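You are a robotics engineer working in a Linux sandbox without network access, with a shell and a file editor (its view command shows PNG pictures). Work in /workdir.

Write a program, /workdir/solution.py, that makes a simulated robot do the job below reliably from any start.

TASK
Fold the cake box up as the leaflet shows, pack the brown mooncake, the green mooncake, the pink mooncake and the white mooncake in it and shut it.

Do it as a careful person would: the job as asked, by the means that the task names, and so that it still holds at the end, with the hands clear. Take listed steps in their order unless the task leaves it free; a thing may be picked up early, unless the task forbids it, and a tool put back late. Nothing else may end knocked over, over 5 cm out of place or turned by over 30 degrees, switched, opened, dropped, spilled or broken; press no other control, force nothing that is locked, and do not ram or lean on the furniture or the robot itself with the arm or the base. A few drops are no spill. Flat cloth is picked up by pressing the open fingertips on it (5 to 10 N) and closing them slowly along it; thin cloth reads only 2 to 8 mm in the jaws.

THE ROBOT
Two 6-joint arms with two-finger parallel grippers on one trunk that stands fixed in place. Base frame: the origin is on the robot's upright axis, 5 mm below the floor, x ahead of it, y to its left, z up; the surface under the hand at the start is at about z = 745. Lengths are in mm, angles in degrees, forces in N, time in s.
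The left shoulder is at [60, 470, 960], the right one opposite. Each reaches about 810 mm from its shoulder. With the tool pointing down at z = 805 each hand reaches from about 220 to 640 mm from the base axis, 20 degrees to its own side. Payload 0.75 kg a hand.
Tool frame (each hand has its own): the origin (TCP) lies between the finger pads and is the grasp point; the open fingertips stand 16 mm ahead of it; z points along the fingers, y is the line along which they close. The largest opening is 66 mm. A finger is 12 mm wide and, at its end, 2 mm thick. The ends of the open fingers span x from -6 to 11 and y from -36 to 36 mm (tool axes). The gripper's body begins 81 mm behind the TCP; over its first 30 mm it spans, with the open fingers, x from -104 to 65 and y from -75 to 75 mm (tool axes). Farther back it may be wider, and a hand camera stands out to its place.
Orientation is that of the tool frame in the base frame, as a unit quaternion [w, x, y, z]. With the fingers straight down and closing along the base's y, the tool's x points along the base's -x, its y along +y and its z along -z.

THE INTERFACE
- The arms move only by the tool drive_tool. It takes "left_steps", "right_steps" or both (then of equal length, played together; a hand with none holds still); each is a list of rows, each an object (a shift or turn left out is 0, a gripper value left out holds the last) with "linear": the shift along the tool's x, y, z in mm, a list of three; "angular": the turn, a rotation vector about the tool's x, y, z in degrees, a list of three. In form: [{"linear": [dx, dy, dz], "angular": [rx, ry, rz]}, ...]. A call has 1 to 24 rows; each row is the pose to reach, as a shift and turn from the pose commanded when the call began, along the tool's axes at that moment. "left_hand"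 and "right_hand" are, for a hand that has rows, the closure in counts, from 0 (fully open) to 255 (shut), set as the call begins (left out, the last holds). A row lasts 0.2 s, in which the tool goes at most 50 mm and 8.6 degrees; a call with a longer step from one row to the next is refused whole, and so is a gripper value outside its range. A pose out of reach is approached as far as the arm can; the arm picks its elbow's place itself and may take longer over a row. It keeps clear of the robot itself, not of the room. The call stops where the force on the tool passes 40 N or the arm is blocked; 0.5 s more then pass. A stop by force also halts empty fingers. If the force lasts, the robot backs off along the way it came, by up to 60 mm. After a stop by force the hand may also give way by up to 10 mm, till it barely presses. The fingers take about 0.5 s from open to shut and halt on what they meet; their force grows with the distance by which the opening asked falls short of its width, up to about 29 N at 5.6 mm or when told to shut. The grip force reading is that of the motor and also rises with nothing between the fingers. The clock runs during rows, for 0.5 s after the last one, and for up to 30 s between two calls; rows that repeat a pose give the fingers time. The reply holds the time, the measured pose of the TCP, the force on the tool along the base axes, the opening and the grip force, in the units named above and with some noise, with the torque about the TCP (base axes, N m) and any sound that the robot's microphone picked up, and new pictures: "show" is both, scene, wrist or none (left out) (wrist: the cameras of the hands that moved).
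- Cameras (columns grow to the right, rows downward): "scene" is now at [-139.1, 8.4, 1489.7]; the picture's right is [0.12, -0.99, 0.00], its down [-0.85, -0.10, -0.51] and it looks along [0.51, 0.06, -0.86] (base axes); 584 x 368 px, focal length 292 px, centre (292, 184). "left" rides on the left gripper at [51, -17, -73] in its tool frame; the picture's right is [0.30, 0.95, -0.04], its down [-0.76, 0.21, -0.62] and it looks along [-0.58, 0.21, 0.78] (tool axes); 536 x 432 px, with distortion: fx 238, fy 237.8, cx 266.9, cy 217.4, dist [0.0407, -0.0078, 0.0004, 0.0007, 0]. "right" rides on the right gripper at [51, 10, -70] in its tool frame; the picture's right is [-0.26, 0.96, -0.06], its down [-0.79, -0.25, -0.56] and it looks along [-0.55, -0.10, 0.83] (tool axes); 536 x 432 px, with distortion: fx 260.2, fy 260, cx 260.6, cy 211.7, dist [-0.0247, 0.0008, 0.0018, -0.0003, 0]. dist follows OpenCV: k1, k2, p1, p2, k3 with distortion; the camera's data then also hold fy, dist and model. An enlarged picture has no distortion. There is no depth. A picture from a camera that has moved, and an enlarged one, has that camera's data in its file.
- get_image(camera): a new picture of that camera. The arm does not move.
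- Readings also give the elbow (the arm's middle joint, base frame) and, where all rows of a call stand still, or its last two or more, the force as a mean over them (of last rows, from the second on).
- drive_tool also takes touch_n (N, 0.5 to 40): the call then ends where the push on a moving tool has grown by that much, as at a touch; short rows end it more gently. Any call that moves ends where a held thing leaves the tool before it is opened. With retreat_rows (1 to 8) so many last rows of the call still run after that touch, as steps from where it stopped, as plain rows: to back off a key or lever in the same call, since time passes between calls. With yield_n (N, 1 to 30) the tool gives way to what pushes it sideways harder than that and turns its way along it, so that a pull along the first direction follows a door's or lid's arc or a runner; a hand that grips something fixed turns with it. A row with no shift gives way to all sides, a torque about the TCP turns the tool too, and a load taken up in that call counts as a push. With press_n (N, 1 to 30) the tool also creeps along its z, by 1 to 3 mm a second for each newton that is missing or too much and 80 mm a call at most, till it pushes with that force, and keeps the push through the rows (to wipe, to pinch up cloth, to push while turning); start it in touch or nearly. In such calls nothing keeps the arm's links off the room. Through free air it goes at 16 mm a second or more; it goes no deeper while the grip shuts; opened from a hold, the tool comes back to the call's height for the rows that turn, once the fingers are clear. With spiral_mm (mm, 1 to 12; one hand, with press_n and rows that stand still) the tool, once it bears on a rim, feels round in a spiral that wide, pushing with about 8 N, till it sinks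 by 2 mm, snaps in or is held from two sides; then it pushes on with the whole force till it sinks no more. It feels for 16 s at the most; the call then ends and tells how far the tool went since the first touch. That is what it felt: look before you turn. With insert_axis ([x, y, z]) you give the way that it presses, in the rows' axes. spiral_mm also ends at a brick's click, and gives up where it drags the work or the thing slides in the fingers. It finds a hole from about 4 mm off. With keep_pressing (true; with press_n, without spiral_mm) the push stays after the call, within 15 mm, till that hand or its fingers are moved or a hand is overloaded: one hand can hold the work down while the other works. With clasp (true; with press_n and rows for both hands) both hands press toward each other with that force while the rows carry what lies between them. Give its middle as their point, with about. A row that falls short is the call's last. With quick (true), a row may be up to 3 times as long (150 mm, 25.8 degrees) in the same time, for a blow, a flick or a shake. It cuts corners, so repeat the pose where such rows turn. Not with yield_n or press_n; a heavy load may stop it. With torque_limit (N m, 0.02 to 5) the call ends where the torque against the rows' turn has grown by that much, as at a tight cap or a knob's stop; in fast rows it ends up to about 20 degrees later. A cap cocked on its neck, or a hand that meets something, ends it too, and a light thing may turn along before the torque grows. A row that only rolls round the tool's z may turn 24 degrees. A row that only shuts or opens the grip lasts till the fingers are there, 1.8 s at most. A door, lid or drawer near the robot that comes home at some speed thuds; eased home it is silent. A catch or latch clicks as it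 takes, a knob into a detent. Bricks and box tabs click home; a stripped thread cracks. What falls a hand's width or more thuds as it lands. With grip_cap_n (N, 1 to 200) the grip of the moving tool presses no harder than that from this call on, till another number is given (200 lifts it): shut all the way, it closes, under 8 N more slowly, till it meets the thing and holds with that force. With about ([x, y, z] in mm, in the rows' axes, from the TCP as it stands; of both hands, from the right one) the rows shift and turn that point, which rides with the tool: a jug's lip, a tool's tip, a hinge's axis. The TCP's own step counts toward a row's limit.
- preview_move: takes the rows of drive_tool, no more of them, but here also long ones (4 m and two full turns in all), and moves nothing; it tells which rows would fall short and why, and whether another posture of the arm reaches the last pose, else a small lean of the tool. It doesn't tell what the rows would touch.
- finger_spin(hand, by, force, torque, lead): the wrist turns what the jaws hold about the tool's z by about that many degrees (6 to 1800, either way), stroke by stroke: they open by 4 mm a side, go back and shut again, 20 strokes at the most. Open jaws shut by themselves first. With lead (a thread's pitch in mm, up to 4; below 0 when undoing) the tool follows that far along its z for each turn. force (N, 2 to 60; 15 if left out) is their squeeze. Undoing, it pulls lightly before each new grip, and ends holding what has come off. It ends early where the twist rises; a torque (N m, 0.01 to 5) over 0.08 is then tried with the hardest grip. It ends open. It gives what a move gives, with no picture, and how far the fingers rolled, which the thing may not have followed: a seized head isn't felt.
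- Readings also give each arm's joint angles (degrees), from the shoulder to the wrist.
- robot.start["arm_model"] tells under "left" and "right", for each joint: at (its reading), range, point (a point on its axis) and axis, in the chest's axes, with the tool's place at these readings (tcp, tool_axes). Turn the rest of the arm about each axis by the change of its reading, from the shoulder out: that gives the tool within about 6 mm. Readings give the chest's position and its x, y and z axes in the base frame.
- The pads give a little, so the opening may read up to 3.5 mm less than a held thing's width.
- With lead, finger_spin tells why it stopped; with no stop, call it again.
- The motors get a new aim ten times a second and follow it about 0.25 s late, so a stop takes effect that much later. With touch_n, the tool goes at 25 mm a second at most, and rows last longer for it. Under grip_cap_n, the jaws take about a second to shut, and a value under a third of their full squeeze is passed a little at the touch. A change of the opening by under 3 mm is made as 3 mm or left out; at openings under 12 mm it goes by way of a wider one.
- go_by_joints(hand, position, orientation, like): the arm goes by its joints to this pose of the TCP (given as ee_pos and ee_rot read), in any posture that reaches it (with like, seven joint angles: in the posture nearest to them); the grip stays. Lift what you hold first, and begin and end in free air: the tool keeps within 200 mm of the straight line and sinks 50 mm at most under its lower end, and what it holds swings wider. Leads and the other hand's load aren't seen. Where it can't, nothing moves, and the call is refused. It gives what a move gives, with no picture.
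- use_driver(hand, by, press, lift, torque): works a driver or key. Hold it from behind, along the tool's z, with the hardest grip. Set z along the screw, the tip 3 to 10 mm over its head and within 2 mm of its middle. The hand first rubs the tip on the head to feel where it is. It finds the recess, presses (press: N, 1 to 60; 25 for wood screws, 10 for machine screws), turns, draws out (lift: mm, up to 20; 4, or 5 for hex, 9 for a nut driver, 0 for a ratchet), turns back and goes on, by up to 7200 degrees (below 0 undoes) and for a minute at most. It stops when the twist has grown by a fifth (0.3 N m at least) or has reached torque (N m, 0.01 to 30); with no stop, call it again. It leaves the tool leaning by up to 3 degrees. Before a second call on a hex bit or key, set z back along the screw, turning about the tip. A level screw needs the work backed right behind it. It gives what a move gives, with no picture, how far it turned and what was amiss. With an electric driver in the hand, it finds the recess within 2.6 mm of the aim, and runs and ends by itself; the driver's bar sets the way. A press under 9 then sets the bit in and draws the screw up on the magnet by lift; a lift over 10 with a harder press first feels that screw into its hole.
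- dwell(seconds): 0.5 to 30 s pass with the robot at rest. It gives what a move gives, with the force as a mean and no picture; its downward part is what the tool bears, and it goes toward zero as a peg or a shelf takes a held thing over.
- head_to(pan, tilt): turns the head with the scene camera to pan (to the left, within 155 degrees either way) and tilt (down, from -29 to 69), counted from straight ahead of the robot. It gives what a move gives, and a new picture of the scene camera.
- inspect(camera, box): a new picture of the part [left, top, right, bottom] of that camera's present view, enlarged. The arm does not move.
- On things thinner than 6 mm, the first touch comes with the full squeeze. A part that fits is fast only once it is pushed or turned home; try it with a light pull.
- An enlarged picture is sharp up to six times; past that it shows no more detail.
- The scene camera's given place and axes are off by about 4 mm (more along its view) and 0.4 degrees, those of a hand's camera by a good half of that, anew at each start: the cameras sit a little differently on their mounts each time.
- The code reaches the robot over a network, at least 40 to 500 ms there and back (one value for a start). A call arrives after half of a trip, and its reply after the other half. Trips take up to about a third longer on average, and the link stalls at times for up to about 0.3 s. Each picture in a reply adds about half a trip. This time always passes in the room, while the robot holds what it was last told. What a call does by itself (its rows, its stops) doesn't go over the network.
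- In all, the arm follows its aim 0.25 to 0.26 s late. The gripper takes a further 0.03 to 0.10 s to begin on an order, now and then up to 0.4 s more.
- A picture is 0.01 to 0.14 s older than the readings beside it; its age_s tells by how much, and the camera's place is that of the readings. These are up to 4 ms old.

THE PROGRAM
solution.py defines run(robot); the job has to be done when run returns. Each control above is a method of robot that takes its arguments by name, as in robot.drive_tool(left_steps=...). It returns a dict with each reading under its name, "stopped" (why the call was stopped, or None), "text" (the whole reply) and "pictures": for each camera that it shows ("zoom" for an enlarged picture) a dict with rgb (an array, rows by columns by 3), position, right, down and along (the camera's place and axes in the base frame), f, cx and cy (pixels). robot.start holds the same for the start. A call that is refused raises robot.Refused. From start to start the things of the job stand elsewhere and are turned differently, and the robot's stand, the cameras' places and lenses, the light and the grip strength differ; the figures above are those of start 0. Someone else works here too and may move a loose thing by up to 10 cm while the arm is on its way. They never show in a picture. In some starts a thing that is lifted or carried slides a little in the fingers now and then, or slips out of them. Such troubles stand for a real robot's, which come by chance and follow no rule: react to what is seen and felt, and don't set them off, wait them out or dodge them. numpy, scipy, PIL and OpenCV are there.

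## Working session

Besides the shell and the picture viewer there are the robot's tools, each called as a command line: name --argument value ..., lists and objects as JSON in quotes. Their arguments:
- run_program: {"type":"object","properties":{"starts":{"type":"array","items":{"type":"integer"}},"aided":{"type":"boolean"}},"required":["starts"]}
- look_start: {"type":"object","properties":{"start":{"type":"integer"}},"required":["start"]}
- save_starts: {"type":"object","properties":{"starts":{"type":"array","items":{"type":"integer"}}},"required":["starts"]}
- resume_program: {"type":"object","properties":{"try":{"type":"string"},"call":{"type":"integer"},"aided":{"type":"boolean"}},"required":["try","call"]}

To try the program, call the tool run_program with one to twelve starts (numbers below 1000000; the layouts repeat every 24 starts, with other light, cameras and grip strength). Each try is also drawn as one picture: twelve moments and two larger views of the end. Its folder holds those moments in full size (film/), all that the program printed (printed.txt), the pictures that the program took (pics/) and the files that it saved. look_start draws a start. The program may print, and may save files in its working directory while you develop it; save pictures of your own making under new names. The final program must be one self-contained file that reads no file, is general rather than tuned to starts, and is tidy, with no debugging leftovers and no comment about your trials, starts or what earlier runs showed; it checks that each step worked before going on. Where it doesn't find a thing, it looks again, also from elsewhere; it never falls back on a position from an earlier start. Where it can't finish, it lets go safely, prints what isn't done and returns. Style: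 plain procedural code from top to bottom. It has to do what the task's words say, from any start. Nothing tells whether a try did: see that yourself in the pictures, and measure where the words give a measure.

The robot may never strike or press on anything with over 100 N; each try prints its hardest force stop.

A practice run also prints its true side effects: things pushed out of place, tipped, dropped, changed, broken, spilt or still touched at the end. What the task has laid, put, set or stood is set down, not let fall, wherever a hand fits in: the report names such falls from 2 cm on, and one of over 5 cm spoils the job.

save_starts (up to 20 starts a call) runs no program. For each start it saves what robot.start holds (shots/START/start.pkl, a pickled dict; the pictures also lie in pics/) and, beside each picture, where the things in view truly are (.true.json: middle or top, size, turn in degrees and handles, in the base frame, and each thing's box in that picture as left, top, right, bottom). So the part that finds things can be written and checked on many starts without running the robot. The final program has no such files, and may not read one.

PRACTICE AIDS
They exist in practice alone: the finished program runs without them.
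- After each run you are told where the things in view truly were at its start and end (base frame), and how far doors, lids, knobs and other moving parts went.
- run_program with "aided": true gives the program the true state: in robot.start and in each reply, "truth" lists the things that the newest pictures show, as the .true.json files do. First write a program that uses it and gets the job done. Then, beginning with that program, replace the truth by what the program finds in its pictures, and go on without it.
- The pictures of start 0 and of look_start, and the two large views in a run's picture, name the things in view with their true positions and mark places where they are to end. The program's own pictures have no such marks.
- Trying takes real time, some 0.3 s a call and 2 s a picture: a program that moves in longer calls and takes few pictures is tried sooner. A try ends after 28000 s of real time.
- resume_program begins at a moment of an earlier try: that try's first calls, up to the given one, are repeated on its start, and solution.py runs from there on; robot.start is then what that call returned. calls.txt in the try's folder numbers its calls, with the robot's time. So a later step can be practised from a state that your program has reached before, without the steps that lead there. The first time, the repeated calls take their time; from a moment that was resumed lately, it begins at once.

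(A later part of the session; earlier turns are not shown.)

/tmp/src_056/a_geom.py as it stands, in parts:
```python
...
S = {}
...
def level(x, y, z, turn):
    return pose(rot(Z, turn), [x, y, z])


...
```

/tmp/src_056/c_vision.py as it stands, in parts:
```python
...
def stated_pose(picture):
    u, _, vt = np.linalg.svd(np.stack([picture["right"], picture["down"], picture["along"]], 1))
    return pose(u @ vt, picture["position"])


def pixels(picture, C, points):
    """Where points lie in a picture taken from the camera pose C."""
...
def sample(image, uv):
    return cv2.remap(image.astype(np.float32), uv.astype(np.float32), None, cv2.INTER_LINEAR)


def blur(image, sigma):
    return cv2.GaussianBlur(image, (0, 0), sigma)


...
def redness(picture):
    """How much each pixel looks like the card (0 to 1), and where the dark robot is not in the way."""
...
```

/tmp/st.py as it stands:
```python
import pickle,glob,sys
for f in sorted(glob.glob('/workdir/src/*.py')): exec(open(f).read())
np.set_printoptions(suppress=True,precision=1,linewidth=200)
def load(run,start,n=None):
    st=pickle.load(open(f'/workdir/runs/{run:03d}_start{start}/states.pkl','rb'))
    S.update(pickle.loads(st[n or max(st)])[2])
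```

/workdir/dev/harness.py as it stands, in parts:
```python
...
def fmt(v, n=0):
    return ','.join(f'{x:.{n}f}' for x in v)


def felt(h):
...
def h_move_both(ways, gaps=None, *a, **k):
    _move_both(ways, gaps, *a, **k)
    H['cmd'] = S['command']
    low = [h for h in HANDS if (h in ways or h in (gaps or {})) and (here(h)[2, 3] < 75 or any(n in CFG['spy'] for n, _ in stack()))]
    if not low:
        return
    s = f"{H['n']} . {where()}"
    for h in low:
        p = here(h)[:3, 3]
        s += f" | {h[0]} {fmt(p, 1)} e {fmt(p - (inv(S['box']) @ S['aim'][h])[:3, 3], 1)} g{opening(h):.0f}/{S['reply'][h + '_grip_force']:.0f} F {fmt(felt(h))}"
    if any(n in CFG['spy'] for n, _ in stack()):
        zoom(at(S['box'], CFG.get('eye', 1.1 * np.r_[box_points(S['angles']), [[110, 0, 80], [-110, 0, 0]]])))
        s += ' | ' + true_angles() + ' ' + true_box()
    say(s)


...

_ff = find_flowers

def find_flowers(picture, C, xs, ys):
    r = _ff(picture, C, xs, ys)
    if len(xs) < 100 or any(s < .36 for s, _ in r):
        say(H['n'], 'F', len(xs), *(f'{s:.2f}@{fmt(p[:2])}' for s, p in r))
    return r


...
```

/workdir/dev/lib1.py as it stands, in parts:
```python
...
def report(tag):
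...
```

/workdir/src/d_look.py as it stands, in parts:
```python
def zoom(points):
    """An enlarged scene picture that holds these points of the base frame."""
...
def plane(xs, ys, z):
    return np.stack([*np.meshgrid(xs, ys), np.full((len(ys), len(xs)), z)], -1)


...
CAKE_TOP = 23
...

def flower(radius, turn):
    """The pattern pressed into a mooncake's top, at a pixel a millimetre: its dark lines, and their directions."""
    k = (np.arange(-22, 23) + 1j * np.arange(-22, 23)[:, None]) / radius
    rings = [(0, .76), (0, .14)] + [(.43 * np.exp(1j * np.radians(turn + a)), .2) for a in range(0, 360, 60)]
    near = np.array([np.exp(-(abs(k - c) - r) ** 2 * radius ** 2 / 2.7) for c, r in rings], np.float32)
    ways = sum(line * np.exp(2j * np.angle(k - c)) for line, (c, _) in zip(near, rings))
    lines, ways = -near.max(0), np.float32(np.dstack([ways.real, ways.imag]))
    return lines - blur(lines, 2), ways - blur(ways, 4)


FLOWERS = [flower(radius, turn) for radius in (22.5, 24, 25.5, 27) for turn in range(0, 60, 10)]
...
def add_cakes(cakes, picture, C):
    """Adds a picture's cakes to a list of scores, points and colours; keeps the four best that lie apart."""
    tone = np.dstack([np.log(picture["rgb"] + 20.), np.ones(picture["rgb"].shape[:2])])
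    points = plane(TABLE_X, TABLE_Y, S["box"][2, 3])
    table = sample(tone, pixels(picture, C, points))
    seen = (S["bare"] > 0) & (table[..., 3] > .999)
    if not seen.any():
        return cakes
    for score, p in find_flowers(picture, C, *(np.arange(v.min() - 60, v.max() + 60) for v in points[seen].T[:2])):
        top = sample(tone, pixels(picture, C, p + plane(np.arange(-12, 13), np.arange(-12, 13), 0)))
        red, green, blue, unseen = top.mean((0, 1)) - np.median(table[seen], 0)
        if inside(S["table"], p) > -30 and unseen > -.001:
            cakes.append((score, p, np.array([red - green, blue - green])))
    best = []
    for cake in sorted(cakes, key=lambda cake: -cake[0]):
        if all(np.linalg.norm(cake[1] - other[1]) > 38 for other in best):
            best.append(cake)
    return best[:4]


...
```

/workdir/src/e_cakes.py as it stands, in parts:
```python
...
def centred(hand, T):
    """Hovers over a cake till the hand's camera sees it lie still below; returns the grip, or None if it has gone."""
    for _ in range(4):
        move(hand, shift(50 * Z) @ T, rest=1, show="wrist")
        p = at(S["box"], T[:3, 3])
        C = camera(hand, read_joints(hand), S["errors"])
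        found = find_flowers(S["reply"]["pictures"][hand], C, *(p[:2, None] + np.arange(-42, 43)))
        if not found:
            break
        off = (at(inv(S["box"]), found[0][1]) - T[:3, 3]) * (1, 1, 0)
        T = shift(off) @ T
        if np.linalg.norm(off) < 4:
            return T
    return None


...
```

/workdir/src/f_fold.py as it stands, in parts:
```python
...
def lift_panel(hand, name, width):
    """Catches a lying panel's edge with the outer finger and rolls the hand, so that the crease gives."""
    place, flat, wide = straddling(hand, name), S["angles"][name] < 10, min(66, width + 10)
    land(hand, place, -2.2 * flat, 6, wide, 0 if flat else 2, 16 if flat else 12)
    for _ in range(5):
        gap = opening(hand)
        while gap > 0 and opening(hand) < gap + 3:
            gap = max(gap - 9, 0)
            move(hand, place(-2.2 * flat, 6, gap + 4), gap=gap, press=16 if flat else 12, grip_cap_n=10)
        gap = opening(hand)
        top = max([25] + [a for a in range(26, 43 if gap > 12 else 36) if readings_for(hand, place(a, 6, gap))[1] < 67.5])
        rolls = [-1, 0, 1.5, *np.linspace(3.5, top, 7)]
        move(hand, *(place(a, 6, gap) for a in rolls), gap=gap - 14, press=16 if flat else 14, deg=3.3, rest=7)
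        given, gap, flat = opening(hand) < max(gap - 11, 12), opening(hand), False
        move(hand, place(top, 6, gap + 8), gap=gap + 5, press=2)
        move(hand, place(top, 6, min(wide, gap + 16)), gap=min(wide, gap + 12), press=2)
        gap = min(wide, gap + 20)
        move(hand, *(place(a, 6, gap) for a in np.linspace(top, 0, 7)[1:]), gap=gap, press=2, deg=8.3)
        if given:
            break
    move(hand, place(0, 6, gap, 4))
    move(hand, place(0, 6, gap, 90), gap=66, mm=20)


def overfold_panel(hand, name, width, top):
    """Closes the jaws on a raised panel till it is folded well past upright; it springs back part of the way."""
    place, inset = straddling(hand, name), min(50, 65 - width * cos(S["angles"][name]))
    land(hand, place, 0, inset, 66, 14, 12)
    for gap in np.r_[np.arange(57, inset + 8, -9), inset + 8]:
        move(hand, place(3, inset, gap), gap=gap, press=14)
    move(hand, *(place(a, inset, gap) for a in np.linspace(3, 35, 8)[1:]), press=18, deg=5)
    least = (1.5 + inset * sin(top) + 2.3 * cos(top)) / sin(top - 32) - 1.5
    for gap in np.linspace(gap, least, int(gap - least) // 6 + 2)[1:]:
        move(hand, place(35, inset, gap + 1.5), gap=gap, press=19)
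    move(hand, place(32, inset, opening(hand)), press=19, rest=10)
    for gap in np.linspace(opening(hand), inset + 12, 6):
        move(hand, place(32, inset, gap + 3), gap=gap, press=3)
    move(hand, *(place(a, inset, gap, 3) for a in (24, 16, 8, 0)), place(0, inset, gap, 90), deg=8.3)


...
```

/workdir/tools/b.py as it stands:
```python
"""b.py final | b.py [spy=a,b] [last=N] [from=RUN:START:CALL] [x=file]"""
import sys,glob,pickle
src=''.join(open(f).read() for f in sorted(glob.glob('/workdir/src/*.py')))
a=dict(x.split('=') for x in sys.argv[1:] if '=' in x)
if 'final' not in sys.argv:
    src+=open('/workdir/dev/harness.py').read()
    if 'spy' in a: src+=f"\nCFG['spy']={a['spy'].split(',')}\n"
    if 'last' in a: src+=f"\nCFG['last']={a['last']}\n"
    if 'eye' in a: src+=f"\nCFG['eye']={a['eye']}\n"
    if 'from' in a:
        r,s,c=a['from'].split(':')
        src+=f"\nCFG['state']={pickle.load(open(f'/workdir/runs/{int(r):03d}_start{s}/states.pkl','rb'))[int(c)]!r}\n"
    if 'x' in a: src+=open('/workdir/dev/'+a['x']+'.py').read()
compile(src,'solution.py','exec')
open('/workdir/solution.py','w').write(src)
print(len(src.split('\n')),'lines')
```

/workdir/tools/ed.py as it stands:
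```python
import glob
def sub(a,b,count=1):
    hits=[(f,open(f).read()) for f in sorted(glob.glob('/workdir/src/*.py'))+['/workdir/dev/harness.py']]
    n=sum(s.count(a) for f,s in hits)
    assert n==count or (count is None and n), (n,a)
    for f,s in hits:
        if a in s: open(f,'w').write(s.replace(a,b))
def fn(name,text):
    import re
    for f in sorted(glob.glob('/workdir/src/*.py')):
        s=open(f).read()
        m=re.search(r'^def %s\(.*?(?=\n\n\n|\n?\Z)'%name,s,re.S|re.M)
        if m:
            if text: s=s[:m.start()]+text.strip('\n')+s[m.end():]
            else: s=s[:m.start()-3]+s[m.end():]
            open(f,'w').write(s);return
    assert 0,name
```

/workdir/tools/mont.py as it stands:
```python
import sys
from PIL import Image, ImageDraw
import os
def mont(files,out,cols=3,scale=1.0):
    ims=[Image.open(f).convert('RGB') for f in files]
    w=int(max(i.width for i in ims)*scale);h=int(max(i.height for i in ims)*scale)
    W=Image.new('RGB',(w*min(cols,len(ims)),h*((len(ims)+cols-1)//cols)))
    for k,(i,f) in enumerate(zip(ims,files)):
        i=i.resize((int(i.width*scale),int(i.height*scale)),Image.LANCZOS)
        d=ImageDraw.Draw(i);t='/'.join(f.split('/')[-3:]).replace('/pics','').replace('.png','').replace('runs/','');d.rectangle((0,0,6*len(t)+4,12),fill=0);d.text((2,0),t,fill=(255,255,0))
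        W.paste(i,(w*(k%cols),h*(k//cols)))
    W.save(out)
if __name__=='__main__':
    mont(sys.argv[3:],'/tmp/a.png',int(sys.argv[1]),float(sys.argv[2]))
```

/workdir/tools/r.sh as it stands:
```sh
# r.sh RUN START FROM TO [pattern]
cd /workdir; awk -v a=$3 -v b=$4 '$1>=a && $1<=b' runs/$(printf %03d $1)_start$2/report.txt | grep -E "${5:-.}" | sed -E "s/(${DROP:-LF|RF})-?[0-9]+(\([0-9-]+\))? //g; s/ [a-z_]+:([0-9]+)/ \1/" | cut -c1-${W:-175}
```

```bash
cd /workdir && echo 19; W=130 sh tools/r.sh 58 19 30 110 ' [F] |!!' | head -12; echo 6;  DROP='XX' W=140 sh tools/r.sh 58 6 100 500 ' [L] |!!|==' | awk '/== step 1/{f=1} f' | sed 's/| box.*//'; echo 3; W=150 sh tools/r.sh 58 3 0 700 '!!|==|TILT'; W=150 sh tools/r.sh 58 3 655 700 ' [.SF] '; echo 1; W=110 sh tools/r.sh 58 1 0 900 '!! [0-9]|==|TILT'; echo 5; W=190 sh tools/r.sh 58 5 0 900 '70 N'
```

```text
19
36 . 903 | r 141.1,-373.3,59.5 e -0.2,1.6,0.5 g66/0 F 0,0,0
36 F 85
43 . 903 | r 141.5,-373.8,59.2 e 0.1,1.1,0.2 g66/0 F -0,-0,1
43 F 85 0.32@432,-258
44 . 930 | r 140.3,-371.9,10.3 e 0.3,2.5,1.3 g66/0 F 1,1,-0
45 . 931 | r 139.8,-372.3,9.2 e -0.2,2.0,0.2 g47/4 F 1,1,-1
46 . 934 | r 139.9,-374.7,47.1 e -0.2,-0.3,-0.9 g47/4 F 0,0,-0
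47 . 936 | r 254.7,-345.1,47.2 e -0.1,-1.4,-0.8 g47/4 F 0,0,-1
48 . 937 | r 254.0,-343.5,8.7 e -0.8,0.1,-0.3 g47/5 F -0,-0,0
49 . 938 | r 254.7,-343.8,8.5 e -0.2,-0.2,-0.5 g56/0 F -1,-1,1
50 . 939 | r 245.9,-351.9,47.6 e 1.0,1.2,1.5 g56/0 F -0,-0,2
57 . 903 | r 140.5,-195.6,59.7 e -0.6,0.7,0.7 g66/0 F -0,-0,1
6
138 == step 1 t296 real 295
158 !! 1133 stopped in row 16 (left hand): the held thing left the tool; the commanded pose is now the measured one
168 L 1172 t357 at 442,181,44 m0.02 LS51 LF-0 LB-0 
192 L 1172 t394 at 445,184,44 m0.02 LS81 LF-0 LB-0 
216 L 1172 t432 at 449,186,44 m0.02 LS90 LF-28 LB-28 
261 L 1172 t513 at 446,184,44 m0.02 LS90 RS65 LF-28 RF0 LB-28 RB3(0) 
284 L 1172 t548 at 444,182,44 m0.02 LS89 RS84 LF-28 RF-3 LB-27 RB-2 
284 == step 2 t548 real 575
286 L 829 t551 at 444,182,44 m0.02 LS89 RS83 LF-28 RF-3 LB-28 RB-1 
300 L 829 t578 at 444,182,44 m0.02 LS89 RS83 LF-28 RF-3 LB-28 RB-2 
312 L 1084 t601 at 434,11,43 m0.02 LS89 RS83 LF-28 RF-3 LB-27 RB-2 
329 L 1084 t633 at 400,-21,7 m0.02 LS89 RS82 LF-28 RF-3 LB-28 RB-1 
346 L 1084 t660 at 393,-23,3 m0.02 LS89 RS83 LF-28 RF-3 LB-28 RB-2 
360 L 1214 t693 at 393,-22,3 m0.02 LS85 RS83 LF84 RF-3 LB-28 RB-2 
370 L 1214 t720 at 394,-22,3 m0.02 LS84 RS78 LF84 RF84 LB-28 RB-2 
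381 !! 1200  left hand out of reach, approached as far as the arm can: row 2 (row 2: joint 6 at its end (1 is at the shoulder); short by 4.0
381 !! attempt failed turn_ear a pose was out of reach
388 L 1214 t758 at 392,-19,3 m0.02 LS88 RS78 LF85 RF84 LB-28 RB-1 
393 !! 1200  left hand out of reach, approached as far as the arm can: row 2 (row 2: joint 6 at its end (1 is at the shoulder); short by 3.0
393 !! attempt failed turn_ear a pose was out of reach
400 L 1214 t783 at 393,-19,3 m0.02 LS89 RS78 LF84 RF84 LB-29 RB-1 
405 !! 1200  left hand out of reach, approached as far as the arm can: row 2 (row 2: joint 6 at its end (1 is at the shoulder); short by 3.0
405 !! attempt failed turn_ear a pose was out of reach
412 L 1214 t809 at 393,-19,3 m0.02 LS88 RS78 LF85 RF84 LB-28 RB-1 
417 !! 1200  left hand out of reach, approached as far as the arm can: row 2 (row 2: joint 6 at its end (1 is at the shoulder); short by 3.0
417 !! attempt failed turn_ear a pose was out of reach
424 L 1214 t834 at 393,-19,3 m0.02 LS89 RS78 LF84 RF84 LB-29 RB-1 
424 !! FAILED the left back ear doesn't stay in
3
137 == step 1 t332 real 306
165 !! 1129 stopped in row 1 (left hand): the held thing left the tool; the commanded pose is now the measured one
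261 == step 2 t576 real 588
389 == step 3 t874 real 923
437 !! 1240 stopped in row 2 (right hand): the held thing left the tool; the commanded pose is now the measured one
441 !! 1240 stopped in row 2 (right hand): the held thing left the tool; the commanded pose is now the measured one
455 !! 1256  heard: click, click
466 == step 4 t1029 real 1131
484 !! 1129 stopped in row 1 (left hand): the held thing left the tool; the commanded pose is now the measured one
489 !! 1133 stopped in row 18 (left hand): the force on the tool passed its limit at 40 N (the readings are from after the
489 !! attempt failed lift_panel stopped in row 18 (left hand): the force on the tool passed its limit at 40 N (t
551 !! 1133 stopped in row 17 (left hand): the held thing left the tool; the commanded pose is now the measured one
633 == step 5 t1360 real 1522
660 == step 6 t1431 real 1612
669 !! 936 stopped in row 6 (right hand): the held thing left the tool; the commanded pose is now the measured one
669 !! attempt failed carry stopped in row 6 (right hand): the held thing left the tool; the commanded pose 
688 !! FAILED the brown mooncake isn't to be found
663 S green 665,-319(0,-3) brown 663,-221(1,-3) pink 596,-158(1,-3) white 584,-270(0,-2)
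665 . 903 | r 260.2,-194.8,57.1 e -0.1,0.7,-1.9 g66/0 F -1,-0,2
665 F 85 0.54@663,-223
666 . 930 | r 260.4,-197.9,8.2 e 0.1,-0.4,-0.8 g66/0 F -3,-1,4
667 . 931 | r 258.3,-199.7,1.0 e -1.9,-2.2,-8.0 g43/4 F 2,1,-1
668 . 934 | r 259.4,-197.7,47.6 e -0.9,-0.2,-0.4 g43/4 F 2,1,-4
670 . 400 | r 170.8,-110.8,58.2 e -0.9,0.5,-2.7 g25/0 F 0,0,-1
681 F 710 0.37@596,-159 0.34@665,-319
682 F 674 0.41@664,-321 0.28@583,-273
688 S green 665,-319(0,-3) pink 597,-161(2,-6) white 584,-270(0,-2)
1
168 == step 1 t429 real 411
342 == step 2 t807 real 805
432 == step 3 t1038 real 1088
526 == step 4 t1241 real 1342
689 == step 5 t1581 real 1736
758 == step 6 t1754 real 1905
817 == step 7 t1893 real 2031
849 == step 8 t1979 real 2135
5
428 !! 1133 stopped in row 13 (left hand): the force on the tool passed its limit at 70 N (the readings are from after the
428 !! attempt failed lift_panel stopped in row 13 (left hand): the force on the tool passed its limit at 70 N (t
```

```bash
cd /workdir && python3 - <<'E'
import pickle
L=pickle.load(open('runs/058_start3/looks.pkl','rb'))
print(L[-1]['truth']['brown mooncake'])
E
W=130 sh tools/r.sh 58 19 30 170 ' [F] ' | tr '\n' ';'; Z=$(ls runs/058_start3/pics/*zoom.png | tail -1); R=$(ls runs/058_start3/pics/*right.png | tail -4 | head -2); Q=$(ls runs/058_start19/pics/*right.png | tail -1); python3 tools/mont.py 2 1 $Z $R $Q
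```

```text
{'name': 'brown mooncake', 'centre': [663.0, -167.0, 769.0], 'size': [45.0, 45.0, 25.0], 'yaw': -114.0, 'tilt': 90, 'foot_top_z': [746.0, 791.0], 'n': 676}
36 . 903 | r 141.1,-373.3,59.5 e -0.2,1.6,0.5 g66/0 F 0,0,0;36 F 85;43 . 903 | r 141.5,-373.8,59.2 e 0.1,1.1,0.2 g66/0 F -0,-0,1;43 F 85 0.32@432,-258;44 . 930 | r 140.3,-371.9,10.3 e 0.3,2.5,1.3 g66/0 F 1,1,-0;45 . 931 | r 139.8,-372.3,9.2 e -0.2,2.0,0.2 g47/4 F 1,1,-1;46 . 934 | r 139.9,-374.7,47.1 e -0.2,-0.3,-0.9 g47/4 F 0,0,-0;47 . 936 | r 254.7,-345.1,47.2 e -0.1,-1.4,-0.8 g47/4 F 0,0,-1;48 . 937 | r 254.0,-343.5,8.7 e -0.8,0.1,-0.3 g47/5 F -0,-0,0;49 . 938 | r 254.7,-343.8,8.5 e -0.2,-0.2,-0.5 g56/0 F -1,-1,1;50 . 939 | r 245.9,-351.9,47.6 e 1.0,1.2,1.5 g56/0 F -0,-0,2;57 . 903 | r 140.5,-195.6,59.7 e -0.6,0.7,0.7 g66/0 F -0,-0,1;57 F 85 0.40@498,-93;58 . 930 | r 141.0,-195.9,9.9 e 0.9,0.8,0.9 g66/0 F -0,-0,0;59 . 931 | r 140.6,-196.1,7.5 e 0.5,0.5,-1.5 g46/4 F -0,-0,0;60 . 934 | r 140.7,-197.3,46.2 e 0.5,-0.6,-1.8 g46/4 F 1,1,-1;61 . 936 | r 314.1,-408.6,46.5 e 0.1,-2.4,-1.5 g46/4 F 1,0,-2;62 . 937 | r 313.3,-406.8,7.7 e -0.8,-0.6,-1.3 g46/4 F -1,-1,0;63 . 938 | r 313.4,-406.8,7.6 e -0.7,-0.6,-1.4 g55/0 F -1,-1,0;64 . 939 | r 304.8,-414.9,46.2 e 1.0,1.2,0.9 g55/0 F -0,-0,2;71 . 903 | r -27.6,-259.3,60.1 e -0.5,0.8,1.1 g66/0 F -0,0,-3;71 F 85 0.34@319,-90;72 . 930 | r -27.5,-258.8,9.8 e -0.3,1.3,0.8 g66/0 F -0,-0,0;73 . 931 | r -27.3,-259.3,9.1 e -0.2,0.8,0.1 g47/5 F -0,0,-0;74 . 934 | r -28.1,-260.4,47.6 e -1.0,-0.3,-0.4 g47/4 F 0,1,-2;75 . 936 | r 256.3,-261.2,45.6 e 1.4,-3.7,-2.4 g47/4 F 1,1,-3;76 . 937 | r 255.0,-257.4,8.8 e 0.1,0.1,-0.2 g47/4 F -1,-1,0;77 . 938 | r 254.1,-257.9,8.5 e -0.8,-0.5,-0.5 g56/0 F -1,-1,1;78 . 939 | r 248.4,-268.8,47.3 e 1.0,0.7,1.2 g56/0 F 1,1,-0;85 . 903 | r -45.2,-322.5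,59.6 e -0.2,0.7,0.6 g66/0 F 0,0,-1;85 F 85;92 . 903 | r -44.6,-322.7,58.8 e 0.5,0.6,-0.2 g66/0 F 0,0,-2;92 F 85;99 . 903 | r -46.1,-321.7,59.7 e -0.9,1.5,0.7 g66/0 F 0,1,-0;99 F 85;106 . 903 | r -45.6,-320.7,59.7 e -0.6,2.6,0.7 g66/0 F -0,-0,-4;106 F 85;113 . 903 | r -45.5,-322.6,60.3 e -0.5,0.7,1.3 g66/0 F -0,-0,-2;113 F 85;120 . 903 | r -46.2,-323.2,58.6 e -1.2,0.1,-0.4 g66/0 F 0,0,-2;120 F 85;127 . 903 | r -45.0,-322.1,58.8 e 0.1,1.1,-0.2 g66/0 F 0,0,-0;127 F 85;134 . 903 | r -44.9,-321.9,58.4 e 0.2,1.3,-0.6 g66/0 F 0,0,1;134 F 85;141 . 903 | r -45.8,-323.2,59.1 e -0.7,0.1,0.1 g66/0 F -0,-0,-0;141 F 85;148 . 903 | r -46.4,-321.2,58.5 e -1.2,2.0,-0.5 g66/0 F 0,1,-2;148 F 85;155 . 903 | r -46.4,-322.4,59.3 e -1.3,0.8,0.3 g66/0 F -0,0,-5;155 F 85;162 . 903 | r -45.2,-322.8,59.4 e -0.2,0.5,0.4 g66/0 F -0,0,-3;162 F 85;
```

View /tmp/a.png

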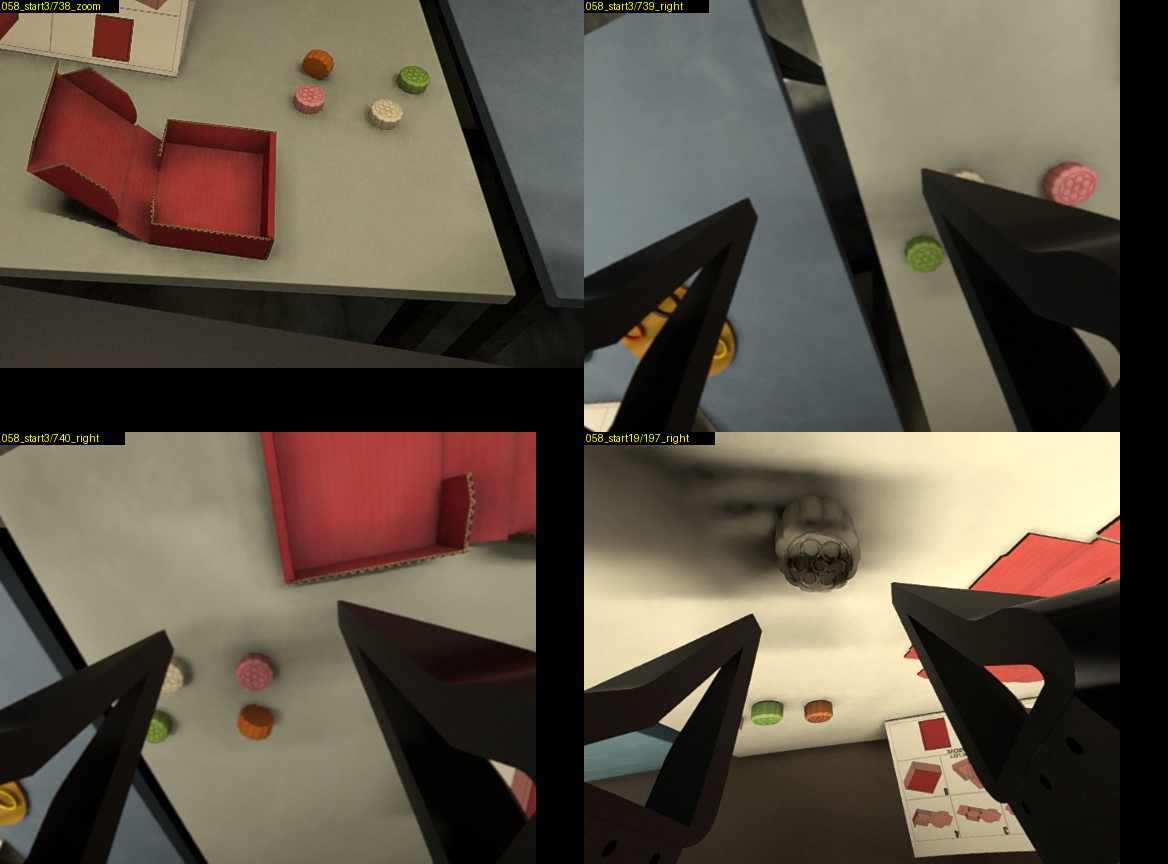

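```bash
cd /workdir && cat > /tmp/v2.py <<'E'
exec(open('/tmp/st.py').read())
import json,time
from PIL import Image
def pic(f):
    d=json.load(open(f+'.json')); d['rgb']=np.array(Image.open(f+'.png').convert('RGB')); return d
S['box']=level(0,0,735.8,0)
ims=[]
fs=sorted(glob.glob('runs/058_start19/pics/*right.png'))
for f in fs[-16:-10]+fs[-1:]:
    p=pic(f[:-4]);C=stated_pose(p)
    d=C[:3,:3]@[(230-p['cx'])/p['f'],(125-p['cy'])/p['f'],1];c=C[:3,3]+d*(758.8-C[2,3])/d[2]
    out=[]
    for off in (0,.5):
      points=plane(*(c[:2,None]+np.arange(-42,43)+off),758.8)
      grey = blur(sample(np.log(p["rgb"].mean(2) + 20), pixels(p, C, points)), .6)
      ways = (np.gradient(grey, axis=1) + 1j * np.gradient(grey, axis=0)) ** 2
      ways = blur(np.dstack([ways.real, ways.imag]) / (abs(ways)[..., None] + .015 ** 2), .8)
      layers = np.float32(np.tanh((grey - blur(grey, 2)) / .06) + .01), np.float32(ways + .01)
      out.append(np.array([max((sum(cv2.matchTemplate(*pair, cv2.TM_CCORR_NORMED) for pair in zip(layers, flower(r,t)))).max() for t in range(0,60,10)) for r in (21,21.7,22.5,23.2,24,24.7)])*50)
    print(f[-13:-10],*[o.round().astype(int) for o in out])
    g=sample(np.log(p["rgb"].mean(2) + 20), pixels(p, C, plane(*(c[:2,None]+np.arange(-30,30,.3)),758.8)))
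    ims.append(np.clip((g-blur(g,8))*4+.5,0,1))
cv2.imwrite('/tmp/a.png',np.uint8(np.hstack(ims)*255))
E
python3 /tmp/v2.py
```

```text
050 [15 20 24 25 21 19] [14 20 25 25 22 19]
059 [15 23 30 31 26 22] [15 24 31 32 28 22]
077 [22 31 40 42 38 31] [23 31 38 40 36 30]
094 [15 22 30 33 30 24] [16 23 31 34 32 26]
110 [15 19 23 24 22 20] [13 17 22 23 22 19]
119 [15 19 25 26 24 21] [13 19 24 27 25 21]
197 [11 15 22 24 23 21] [10 15 22 25 24 21]
```

View /tmp/a.png

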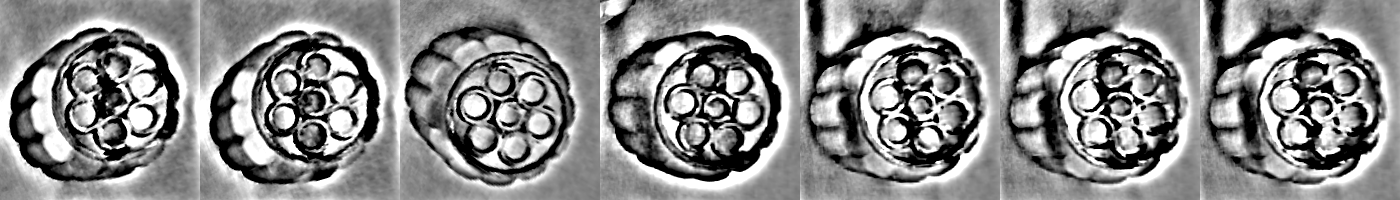

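```bash
cd /workdir && cat > /tmp/v6.py <<'E'
exec(open('/tmp/st.py').read())
import json,re,os
from PIL import Image
def pic(f):
    d=json.load(open(f+'.json')); d['rgb']=np.array(Image.open(f+'.png').convert('RGB')); return d
D=[]
for run in sorted(glob.glob('runs/05*')):
    if not os.path.exists(run+'/report.txt'): continue
    m=re.search(r' C True.* z ([\d.]+)',open(run+'/report.txt').read())
    z=float(m.group(1)) if m else 744.
    for f in sorted(glob.glob(run+'/pics/*t.json')):
        d=json.load(open(f))
        if d['position'][2]<z+150:
            C=stated_pose(d); v=C[:3,:3]@[(230+70*('left' in f)-d['cx'])/d['f'],(125-d['cy'])/d['f'],1];c=C[:3,3]+v*(z+23-C[2,3])/v[2]
            p=pic(f[:-5]);g=sample(np.log(p['rgb'].mean(2)+20),pixels(p,C,plane(*(c[:2,None]+np.arange(-70,70,.5)),z+23)))
            if (blur(g,1)-blur(g,3))[115:165,115:165].std()>.012 and sample(redness(p)[0],pixels(p,C,plane(*(c[:2,None]+np.arange(-60,60,4)),z+23))).mean()<.5: D.append((f,g))
print(len(D))
def feats(g,s0,hp,eps,sb,gain):
    grey=blur(g,s0);h=grey-blur(grey,hp) if hp else grey
    w=(np.gradient(h,axis=1)+1j*np.gradient(h,axis=0))**2
    w=blur(np.dstack([w.real,w.imag])/(abs(w)[...,None]+eps**2),sb)
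    g2=blur(g,1.2)
    return np.float32(np.tanh((g2-blur(g2,4))/gain)+.01)[::2,::2].copy(),np.float32(w+.01)[::2,::2].copy()
for par in ((1.2,0,.0075,1.6,.06),(.6,2,.005,1.6,.06),(.6,1.5,.004,1.3,.06),(.6,3,.006,1.3,.06)):
  R=[]
  for f,g in D:
    L=feats(g,*par);A=np.array([[cv2.matchTemplate(a,b,cv2.TM_CCORR_NORMED) for a,b in zip(L,t)] for t in FLOWERS]);r=[]
    for wa in (.5,.25,0):
        sc=(A[:,0]*wa+A[:,1]*(1-wa)).max(0);_,b,_,ij=cv2.minMaxLoc(sc);cv2.circle(sc,ij,6,0,-1);r+=[b,sc.max()]
    R.append(r)
  R=np.array(R)*100
  print(par)
  for k in (0,2,4): print('  true',np.sort(R[:,k]).astype(int)[:14],'false',np.sort(R[:,k+1]).astype(int)[-8:],'min gap',np.sort(R[:,k]-R[:,k+1]).astype(int)[:6])
E
python3 /tmp/v6.py
```

```text
100
(1.2, 0, 0.0075, 1.6, 0.06)
  true [11 12 13 13 13 14 14 14 14 14 15 15 19 21] false [19 19 20 20 20 20 20 46] min gap [0 0 0 0 0 0]
  true [12 14 14 14 15 15 15 15 15 15 15 16 19 20] false [20 22 22 22 22 22 24 44] min gap [0 0 0 0 0 0]
  true [16 17 17 17 18 18 18 18 19 19 19 20 21 22] false [24 25 25 25 26 26 28 42] min gap [0 0 0 0 0 0]
(0.6, 2, 0.005, 1.6, 0.06)
  true [12 12 12 12 12 13 13 13 13 14 15 15 26 29] false [23 23 23 24 24 24 27 51] min gap [0 0 0 0 0 0]
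  true [12 12 12 13 13 13 13 13 13 13 15 15 30 31] false [24 25 25 25 26 27 30 49] min gap [0 0 0 0 0 0]
  true [14 14 15 15 15 16 16 16 16 16 16 17 30 37] false [28 28 29 29 30 32 34 46] min gap [0 0 0 0 0 0]
(0.6, 1.5, 0.004, 1.3, 0.06)
  true [12 13 13 13 13 14 14 14 14 14 15 16 27 29] false [23 23 23 23 24 24 28 52] min gap [0 0 0 0 0 0]
  true [12 13 13 13 14 14 14 14 14 14 15 16 29 31] false [25 25 25 25 26 27 33 51] min gap [0 0 0 0 0 0]
  true [13 15 16 16 16 16 16 16 17 17 17 18 29 39] false [29 29 29 29 30 32 37 47] min gap [0 0 0 0 0 0]
(0.6, 3, 0.006, 1.3, 0.06)
  true [10 11 11 11 11 11 11 12 12 13 14 15 25 27] false [22 22 22 23 23 24 25 49] min gap [0 0 0 0 0 0]
  true [10 10 10 10 11 11 12 12 12 12 12 13 28 28] false [23 24 24 24 24 24 27 48] min gap [0 0 0 0 0 0]
  true [12 13 13 13 13 13 13 13 14 14 14 15 30 32] false [27 27 27 28 28 28 29 43] min gap [0 0 0 0 0 0]
```

```bash
cd /workdir && cat > /tmp/p.py <<'E'
import sys;sys.path.insert(0,'tools')
from ed import *
fn('find_flowers','''def find_flowers(picture, C, low, high):
    """The mooncakes' tops between two corners in the base frame, as pairs of a score and a point."""
    points = plane(np.arange(low[0], high[0], .5), np.arange(low[1], high[1], .5), S["box"][2, 3] + CAKE_TOP)
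    grey = np.log(picture["rgb"].mean(2) + 20)
    grey, fine = cv2.split(blur(sample(np.dstack([grey, grey - blur(grey, 2.5)]), pixels(picture, C, points)), .6))
    lines = np.tanh((blur(grey, 1) - blur(grey, 4)) / .06)[::2, ::2] + np.float32(.01)
    ways = blur(directions(fine, .005), 1.6)[::2, ::2]
    score = np.pad(np.max([.3 * match(lines, a) + .7 * match(ways, b) for a, b in FLOWERS], 0), 22)
    found = []
    while score.max() > .26:
        _, best, _, (i, j) = cv2.minMaxLoc(score)
        found.append((best, points[2 * j, 2 * i]))
        cv2.circle(score, (i, j), 40, 0, -1)
    return found
''')
sub('''def flower(radius''','''def directions(image, grain):
    """The doubled direction of an image's edges, as two layers, where they stand out from the grain."""
    ways = np.atleast_3d((np.gradient(image, axis=1) + 1j * np.gradient(image, axis=0)) ** 2).mean(2)
    return np.float32(np.dstack([ways.real, ways.imag]) / (abs(ways)[..., None] + grain ** 2) + .01)


def match(image, pattern):
    return cv2.matchTemplate(image, pattern, cv2.TM_CCORR_NORMED)


def flower(radius''')
sub('''*(np.arange(v.min() - 60, v.max() + 60) for v in points[seen].T[:2])''','''points[seen].min(0) - 60, points[seen].max(0) + 60''')
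sub('''*(p[:2, None] + np.arange(-42, 43))''','''p - 42, p + 42''')
E
python3 /tmp/p.py; sed -i "s/if len(xs) < 100 or any(s < .36 for s, _ in r):/if not r and ys[0] - xs[0] < 100 or any(s < .33 for s, _ in r):/; s/'F', len(xs),/'K', round(ys[0] - xs[0]),/" dev/harness.py
cat > /tmp/v7.py <<'E'
import glob,pickle,time
src=''.join(open(f).read() for f in sorted(glob.glob('/workdir/src/*.py'))).replace('score.max() > .26','score.max() > .18');exec(src)
import json,re,os
from PIL import Image
def pic(f):
    d=json.load(open(f+'.json')); d['rgb']=np.array(Image.open(f+'.png').convert('RGB')); return d
for run in sorted(glob.glob('runs/05[3468]*')):
    m=re.search(r' C True.* z ([\d.]+)',open(run+'/report.txt').read())
    z=float(m.group(1)) if m else 744.;S['box']=level(0,0,z,0);fs=[]
    for f in sorted(glob.glob(run+'/pics/*zoom.json')):
        d=json.load(open(f));C=stated_pose(d); v=C[:3,:3]@[(292-d['cx'])/d['f'],(184-d['cy'])/d['f'],1];c=C[:3,3]+v*(z-C[2,3])/v[2]
        if c[1]<-100 and d['f']<750: fs.append(f)
    p=pic(fs[-1][:-5]);t=time.time()
    print(run[5:],[round(s*100) for s,_ in find_flowers(p,stated_pose(p),(150,-600),(880,330))],'%.1f'%(time.time()-t))
E
python3 /tmp/v7.py
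```

```text
053_start13 [49, 47, 41, 37] 2.5
053_start14 [43, 40, 36, 30] 2.3
054_start0 [44, 39, 38] 2.2
054_start13 [48, 47, 41, 34, 19] 2.1
054_start14 [43, 42, 33, 33] 2.2
054_start21 [45, 44, 39, 19] 2.1
056_start13 [52, 47, 38, 37, 19] 2.3
058_start0 [43, 41, 40] 2.1
058_start1 [47, 41, 35, 33, 18] 2.2
058_start12 [48, 47, 45, 38] 2.2
058_start19 [45, 44, 39, 37] 2.2
058_start2 [42, 38, 36, 34, 19, 19] 2.2
058_start3 [44, 42, 35] 2.2
058_start5 [43, 42, 40, 26] 2.2
058_start6 [45, 42, 39, 37] 2.0
```

```bash
cd /workdir && cat > /tmp/p.py <<'E'
import sys;sys.path.insert(0,'tools')
from ed import *
sub('''    score = np.pad(np.max([.3 * match(lines, a) + .7 * match(ways, b) for a, b in FLOWERS], 0), 22)
''','''    # Close up, in the hand's shadow, the pattern shows as relief more than as dark lines.
    relief = .4 if picture.get("dist") is None else .75
    score = np.pad(np.max([(1 - relief) * match(lines, a) + relief * match(ways, b) for a, b in FLOWERS], 0), 22)
''')
E
python3 /tmp/p.py;python3 /tmp/v7.py
```

```text
053_start13 [58, 56, 50, 46, 19, 18, 18] 2.4
053_start14 [53, 52, 44, 38] 2.2
054_start0 [56, 50, 50, 18, 18] 2.2
054_start13 [58, 54, 49, 43, 19, 19] 2.1
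054_start14 [55, 55, 43, 40, 18] 2.4
054_start21 [56, 53, 50, 23, 19] 2.3
056_start13 [58, 56, 46, 43, 20, 18] 2.2
058_start0 [55, 52, 51] 2.2
058_start1 [53, 48, 42, 40, 18, 18] 2.4
058_start12 [59, 59, 55, 46, 18] 2.4
058_start19 [55, 52, 48, 45, 18] 2.2
058_start2 [51, 48, 44, 42, 22, 20] 2.3
058_start3 [54, 50, 41, 19, 18] 2.4
058_start5 [53, 51, 50, 34] 2.3
058_start6 [55, 51, 46, 43, 18] 2.3
```

```bash
cd /workdir && python3 - <<'E'
p='dev/harness.py';s=open(p).read()
s=s.replace("""F {fmt(felt(h))}"
""","""F {fmt(felt(h))}"
        if np.linalg.norm(S['reply'][h + '_force']) > 22:
            s += f" R {fmt(S['reply'][h + '_force'])}"
""")
open(p,'w').write(s)
import sys;sys.path.insert(0,'tools')
from ed import *
sub('press=18, deg=5)','press=15, deg=5)')
sub('press=19','press=16',None)
E
python3 tools/b.py spy=overfold_panel last=1 from=58:2:133
```

```text
1649 lines
```

resume_program --try "058_start2" --call 133 --aided true

```text
start 2: the program ran to its end; ended at 513 s after 154 calls; force stops 0; side effects: none; picture: runs/059_start2/film.png
truly, at the start (base frame, mm): cake box middle [381.0, 364.0, 745.0], turned -17.0 degrees; brown mooncake middle [579.0, 55.0, 758.0], turned -123.0 degrees; cake box inside top [382.0, 366.0, 747.0], turned -17.0 degrees; green mooncake middle [510.0, 165.0, 758.0], turned -58.0 degrees; pink mooncake middle [605.0, -133.0, 758.0], turned 92.0 degrees; white mooncake middle [420.0, 26.0, 758.0], turned 105.0 degrees; cake box left side middle [274.0, 397.0, 745.0], turned to -0.0 degrees (shut 90.0, open 0.0); cake box back wall middle [411.0, 462.0, 745.0], turned to -0.0 degrees (shut 90.0, open 0.0); cake box front wall middle [352.0, 266.0, 745.0], turned to -0.0 degrees (shut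 90.0, open 0.0); cake box left back ear middle [303.0, 494.0, 745.0], turned to 0.0 degrees (shut 90.0, open 0.0); cake box left front ear middle [244.0, 298.0, 745.0], turned to -0.0 degrees (shut 90.0, open 0.0); cake box wall top middle [343.0, 239.0, 745.0], turned to -0.0 degrees (shut 90.0, open 0.0); cake box right side middle [489.0, 332.0, 745.0], turned to -0.0 degrees (shut 90.0, open 0.0); cake box right back ear middle [518.0, 429.0, 745.0], turned to 0.0 degrees (shut 90.0, open 0.0); cake box inner wall middle [335.0, 211.0, 745.0], turned to -0.0 degrees (shut 90.0, open 0.0); cake box right front ear middle [459.0, 234.0, 745.0], turned to -0.0 degrees (shut 90.0, open 0.0)
truly, at the end (base frame, mm): cake box middle [395.0, 169.0, 746.0], turned -1.0 degrees; brown mooncake middle [579.0, 55.0, 758.0], turned -123.0 degrees; cake box inside top [395.0, 171.0, 747.0], turned -1.0 degrees; green mooncake middle [611.0, 134.0, 758.0], turned -54.0 degrees; pink mooncake middle [605.0, -133.0, 758.0], turned 92.0 degrees; white mooncake middle [580.0, -41.0, 758.0], turned 61.0 degrees; cake box lid flap middle [401.0, 461.0, 746.0], turned to 0.0 degrees (shut 90.0, open 0.0); cake box left lid wing middle [297.0, 373.0, 746.0], turned to 0.1 degrees (shut 90.0, open 0.0); cake box lid middle [399.0, 368.0, 745.0], turned to 0.0 degrees (shut 90.0, open 0.0); cake box left back ear middle [303.0, 272.0, 770.0], turned to -9.7 degrees (shut 90.0, open 0.0); cake box right lid wing middle [500.0, 370.0, 746.0], turned to 0.1 degrees (shut 90.0, open 0.0); cake box back wall middle [397.0, 271.0, 745.0], turned to -0.0 degrees (shut 90.0, open 0.0); cake box right back ear middle [489.0, 269.0, 771.0], turned to -7.0 degrees (shut 90.0, open 0.0); cake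 box left side middle [306.0, 171.0, 771.0], turned to 85.1 degrees (shut 90.0, open 0.0)
truly, parts that move: cake box left side turns from 90 (shut) to 0 (open) degrees: -0 at the start, -0 to 146.3 on the way, 85.1 at the end; cake box back wall turns from 90 (shut) to 0 (open) degrees: -0 at the start, -0 to 0.1 on the way, -0 at the end; cake box front wall turns from 90 (shut) to 0 (open) degrees: -0 at the start, -0 to 0.1 on the way, 0 at the end; cake box left back ear turns from 90 (shut) to 0 (open) degrees: 0 at the start, -27.6 to 0 on the way, -9.7 at the end; cake box left front ear turns from 90 (shut) to 0 (open) degrees: -0 at the start, -27.7 to -0 on the way, -9.7 at the end; cake box wall top turns from 90 (shut) to 0 (open) degrees: -0 at the start, -0.1 to -0 on the way, -0.1 at the end; cake box right side turns from 90 (shut) to 0 (open) degrees: -0 at the start, -0 to 144.8 on the way, 84.8 at the end; cake box right back ear turns from 90 (shut) to 0 (open) degrees: 0 at the start, -22.6 to 0 on the way, -7 at the end
done
```

```bash
cd /workdir && W=130 sh tools/r.sh 59 2 0 900 'overfold|!!| L ' | head -70
```

```text
161 L 1184 t351 at 400,165,-2 m0.10 LS55 LB-0 | box -2,4,0 y0 t0
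170 . 1162 | l -79.4,-1.1,2.5 e -0.1,-1.1,1.9 g57/0 F 0,-1,14 | LS65 box -3,4,-1 y0 t0
172 . 1162 | l -77.0,-1.1,2.3 e -2.2,-1.1,2.0 g48/0 F -0,-1,12 | LS74 box -4,4,-1 y0 t0
174 . 1162 | l -74.9,-1.1,2.2 e -2.3,-1.1,2.0 g44/0 F 0,-2,11 R -7,5,23 | LS78 box -4,4,-1 y0 t0
176 . 1163 | l -69.6,-1.1,13.3 e -0.8,-1.1,0.9 g41/0 F -0,-1,9 R -11,6,26 | LS107 box -4,4,-1 y0 t0
178 . 1166 | l -67.1,-1.2,12.0 e 0.2,-1.2,0.5 g36/0 F 1,-1,14 R -13,7,26 | LS114 box -3,4,-1 y0 t0
180 . 1166 | l -65.0,-1.2,10.6 e 0.2,-1.2,0.6 g31/0 F 1,-2,14 R -11,8,26 | LS120 box -3,4,-1 y0 t0
182 . 1166 | l -63.4,-1.2,9.4 e -0.3,-1.2,0.9 g27/0 F 1,-1,13 R -12,8,28 | LS129 box -3,4,-1 y0 t0
184 . 1166 | l -62.1,-1.2,8.5 e -1.1,-1.2,1.5 g24/1 F 1,-2,14 R -12,8,28 | LS136 LB-3 box -3,4,-1 y0 t0
186 . 1166 | l -62.0,-1.4,7.7 e -3.1,-1.4,2.1 g21/7 F 0,-2,15 R -15,10,32 | LS143 LB-17 box -3,3,-1 y0 t0
188 . 1167 | l -61.1,-1.5,7.1 e -1.5,-1.5,1.7 g20/4 F 1,-1,20 R 0,2,30 | LS146 LB-28 box -3,3,-1 y0 t0
190 . 1169 | l -61.6,-1.6,7.4 e -1.1,-1.6,1.6 g19/4 F 1,-2,5 | LS146 LB-26 box -3,3,-1 y0 t0
192 . 1169 | l -63.0,-1.5,8.5 e -0.2,-1.5,1.1 g25/0 F 1,-1,7 | LS133 LB-10 box -3,3,-1 y0 t0
194 . 1169 | l -65.2,-1.6,9.9 e 0.0,-1.6,1.0 g30/0 F 0,-0,6 | LS120 LB-10 box -3,3,-1 y0 t0
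196 . 1169 | l -67.1,-1.9,11.1 e 0.5,-1.9,0.8 g36/0 F 0,-0,4 | LS112 LB-10 box -2,3,-1 y0 t0
198 . 1169 | l -69.0,-1.9,12.5 e 1.0,-1.9,0.7 g40/0 F 1,-1,6 | LS106 LB-10 box -2,3,-1 y0 t0
200 . 1169 | l -71.0,-1.9,14.3 e 1.4,-1.9,1.0 g47/0 F 1,-1,5 | LS99 LB-10 box -1,3,-1 y0 t0
202 . 1170 | l -76.6,-1.2,92.9 e -1.9,-1.2,2.9 g48/0 F -0,0,-1 | LS86 LB-10 box -1,3,0 y0 t0
206 L 1184 t396 at 401,164,-2 m0.10 LS85 LB-9 | box -2,4,0 y0 t0
234 !! 1145 stopped in row 13 (left hand): the held thing left the tool; the commanded pose is now the measured one
244 L 1184 t469 at 399,165,-1 m0.09 LS84 RS63 LB-10 RB0 | box -3,4,0 y0 t0
253 . 1162 | l 74.8,-1.2,2.8 e 1.6,-1.2,2.2 g57/0 F -1,1,17 | LS85 RS72 LB-10 box -1,4,-1 y0 t0
255 . 1162 | l 71.8,-0.8,2.6 e 2.2,-0.8,2.2 g50/0 F 0,0,15 | LS85 RS80 LB-10 box -1,4,-1 y0 t0
257 . 1163 | l 66.6,-1.0,15.7 e 1.4,-1.0,1.5 g48/0 F 0,0,7 | LS85 RS106 LB-10 box -1,4,-1 y0 t0
259 . 1166 | l 64.4,-1.6,14.5 e 1.0,-1.6,1.5 g43/0 F 1,-1,12 | LS85 RS112 LB-10 box -1,4,-1 y0 t0
261 . 1166 | l 63.0,-1.5,12.9 e 1.9,-1.5,1.4 g37/0 F 1,-0,11 | LS85 RS119 LB-10 box -0,4,-1 y0 t0
263 . 1166 | l 61.2,-1.6,11.4 e 2.4,-1.6,1.6 g33/0 F 2,-1,11 R -0,-1,24 | LS85 RS126 LB-10 box -0,4,-1 y0 t0
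265 . 1166 | l 60.2,-1.6,10.1 e 3.7,-1.6,1.9 g27/2 F 4,-2,11 | LS85 RS136 LB-10 RB-3 box -0,4,-1 y0 t0
267 . 1166 | l 60.2,-1.5,9.6 e 6.0,-1.5,3.0 g24/6 F 6,-3,13 | LS85 RS140 LB-10 RB-10 box -1,4,-1 y0 t0
269 . 1167 | l 58.6,-1.5,8.8 e 3.8,-1.5,2.6 g23/6 F 3,-2,19 | LS85 RS144 LB-10 RB-23 box -1,4,-1 y0 t0
271 . 1169 | l 58.8,-1.5,8.8 e 2.9,-1.5,1.9 g23/3 F 1,-0,3 | LS85 RS145 LB-10 RB-22 box -1,4,-1 y0 t0
273 . 1169 | l 60.1,-1.4,10.0 e 1.6,-1.4,1.5 g30/0 F 0,-0,3 | LS85 RS132 LB-10 RB-7 box -1,4,-1 y0 t0
275 . 1169 | l 61.9,-1.7,11.1 e 0.9,-1.7,1.0 g35/0 F 0,-0,2 | LS85 RS120 LB-10 RB-7 box -2,4,-1 y0 t0
277 . 1169 | l 63.5,-1.3,13.2 e -0.1,-1.3,1.5 g42/0 F -0,0,0 | LS85 RS110 LB-10 RB-7 box -3,4,-1 y0 t0
279 . 1169 | l 65.3,-1.1,14.5 e -0.9,-1.1,1.1 g47/0 F 1,-1,5 | LS85 RS104 LB-10 RB-7 box -3,4,-1 y0 t0
281 . 1169 | l 67.9,-1.4,16.4 e -0.9,-1.4,1.5 g54/0 F 0,-0,2 | LS85 RS97 LB-10 RB-7 box -4,4,-1 y0 t0
283 . 1170 | l 73.2,0.5,89.2 e 1.6,0.5,-0.8 g54/0 F 0,-0,-1 | LS85 RS85 LB-10 RB-7 box -4,4,0 y0 t0
287 L 1184 t513 at 398,165,-1 m0.09 LS84 RS86 LB-9 RB-8 | box -3,4,0 y0 t0
```

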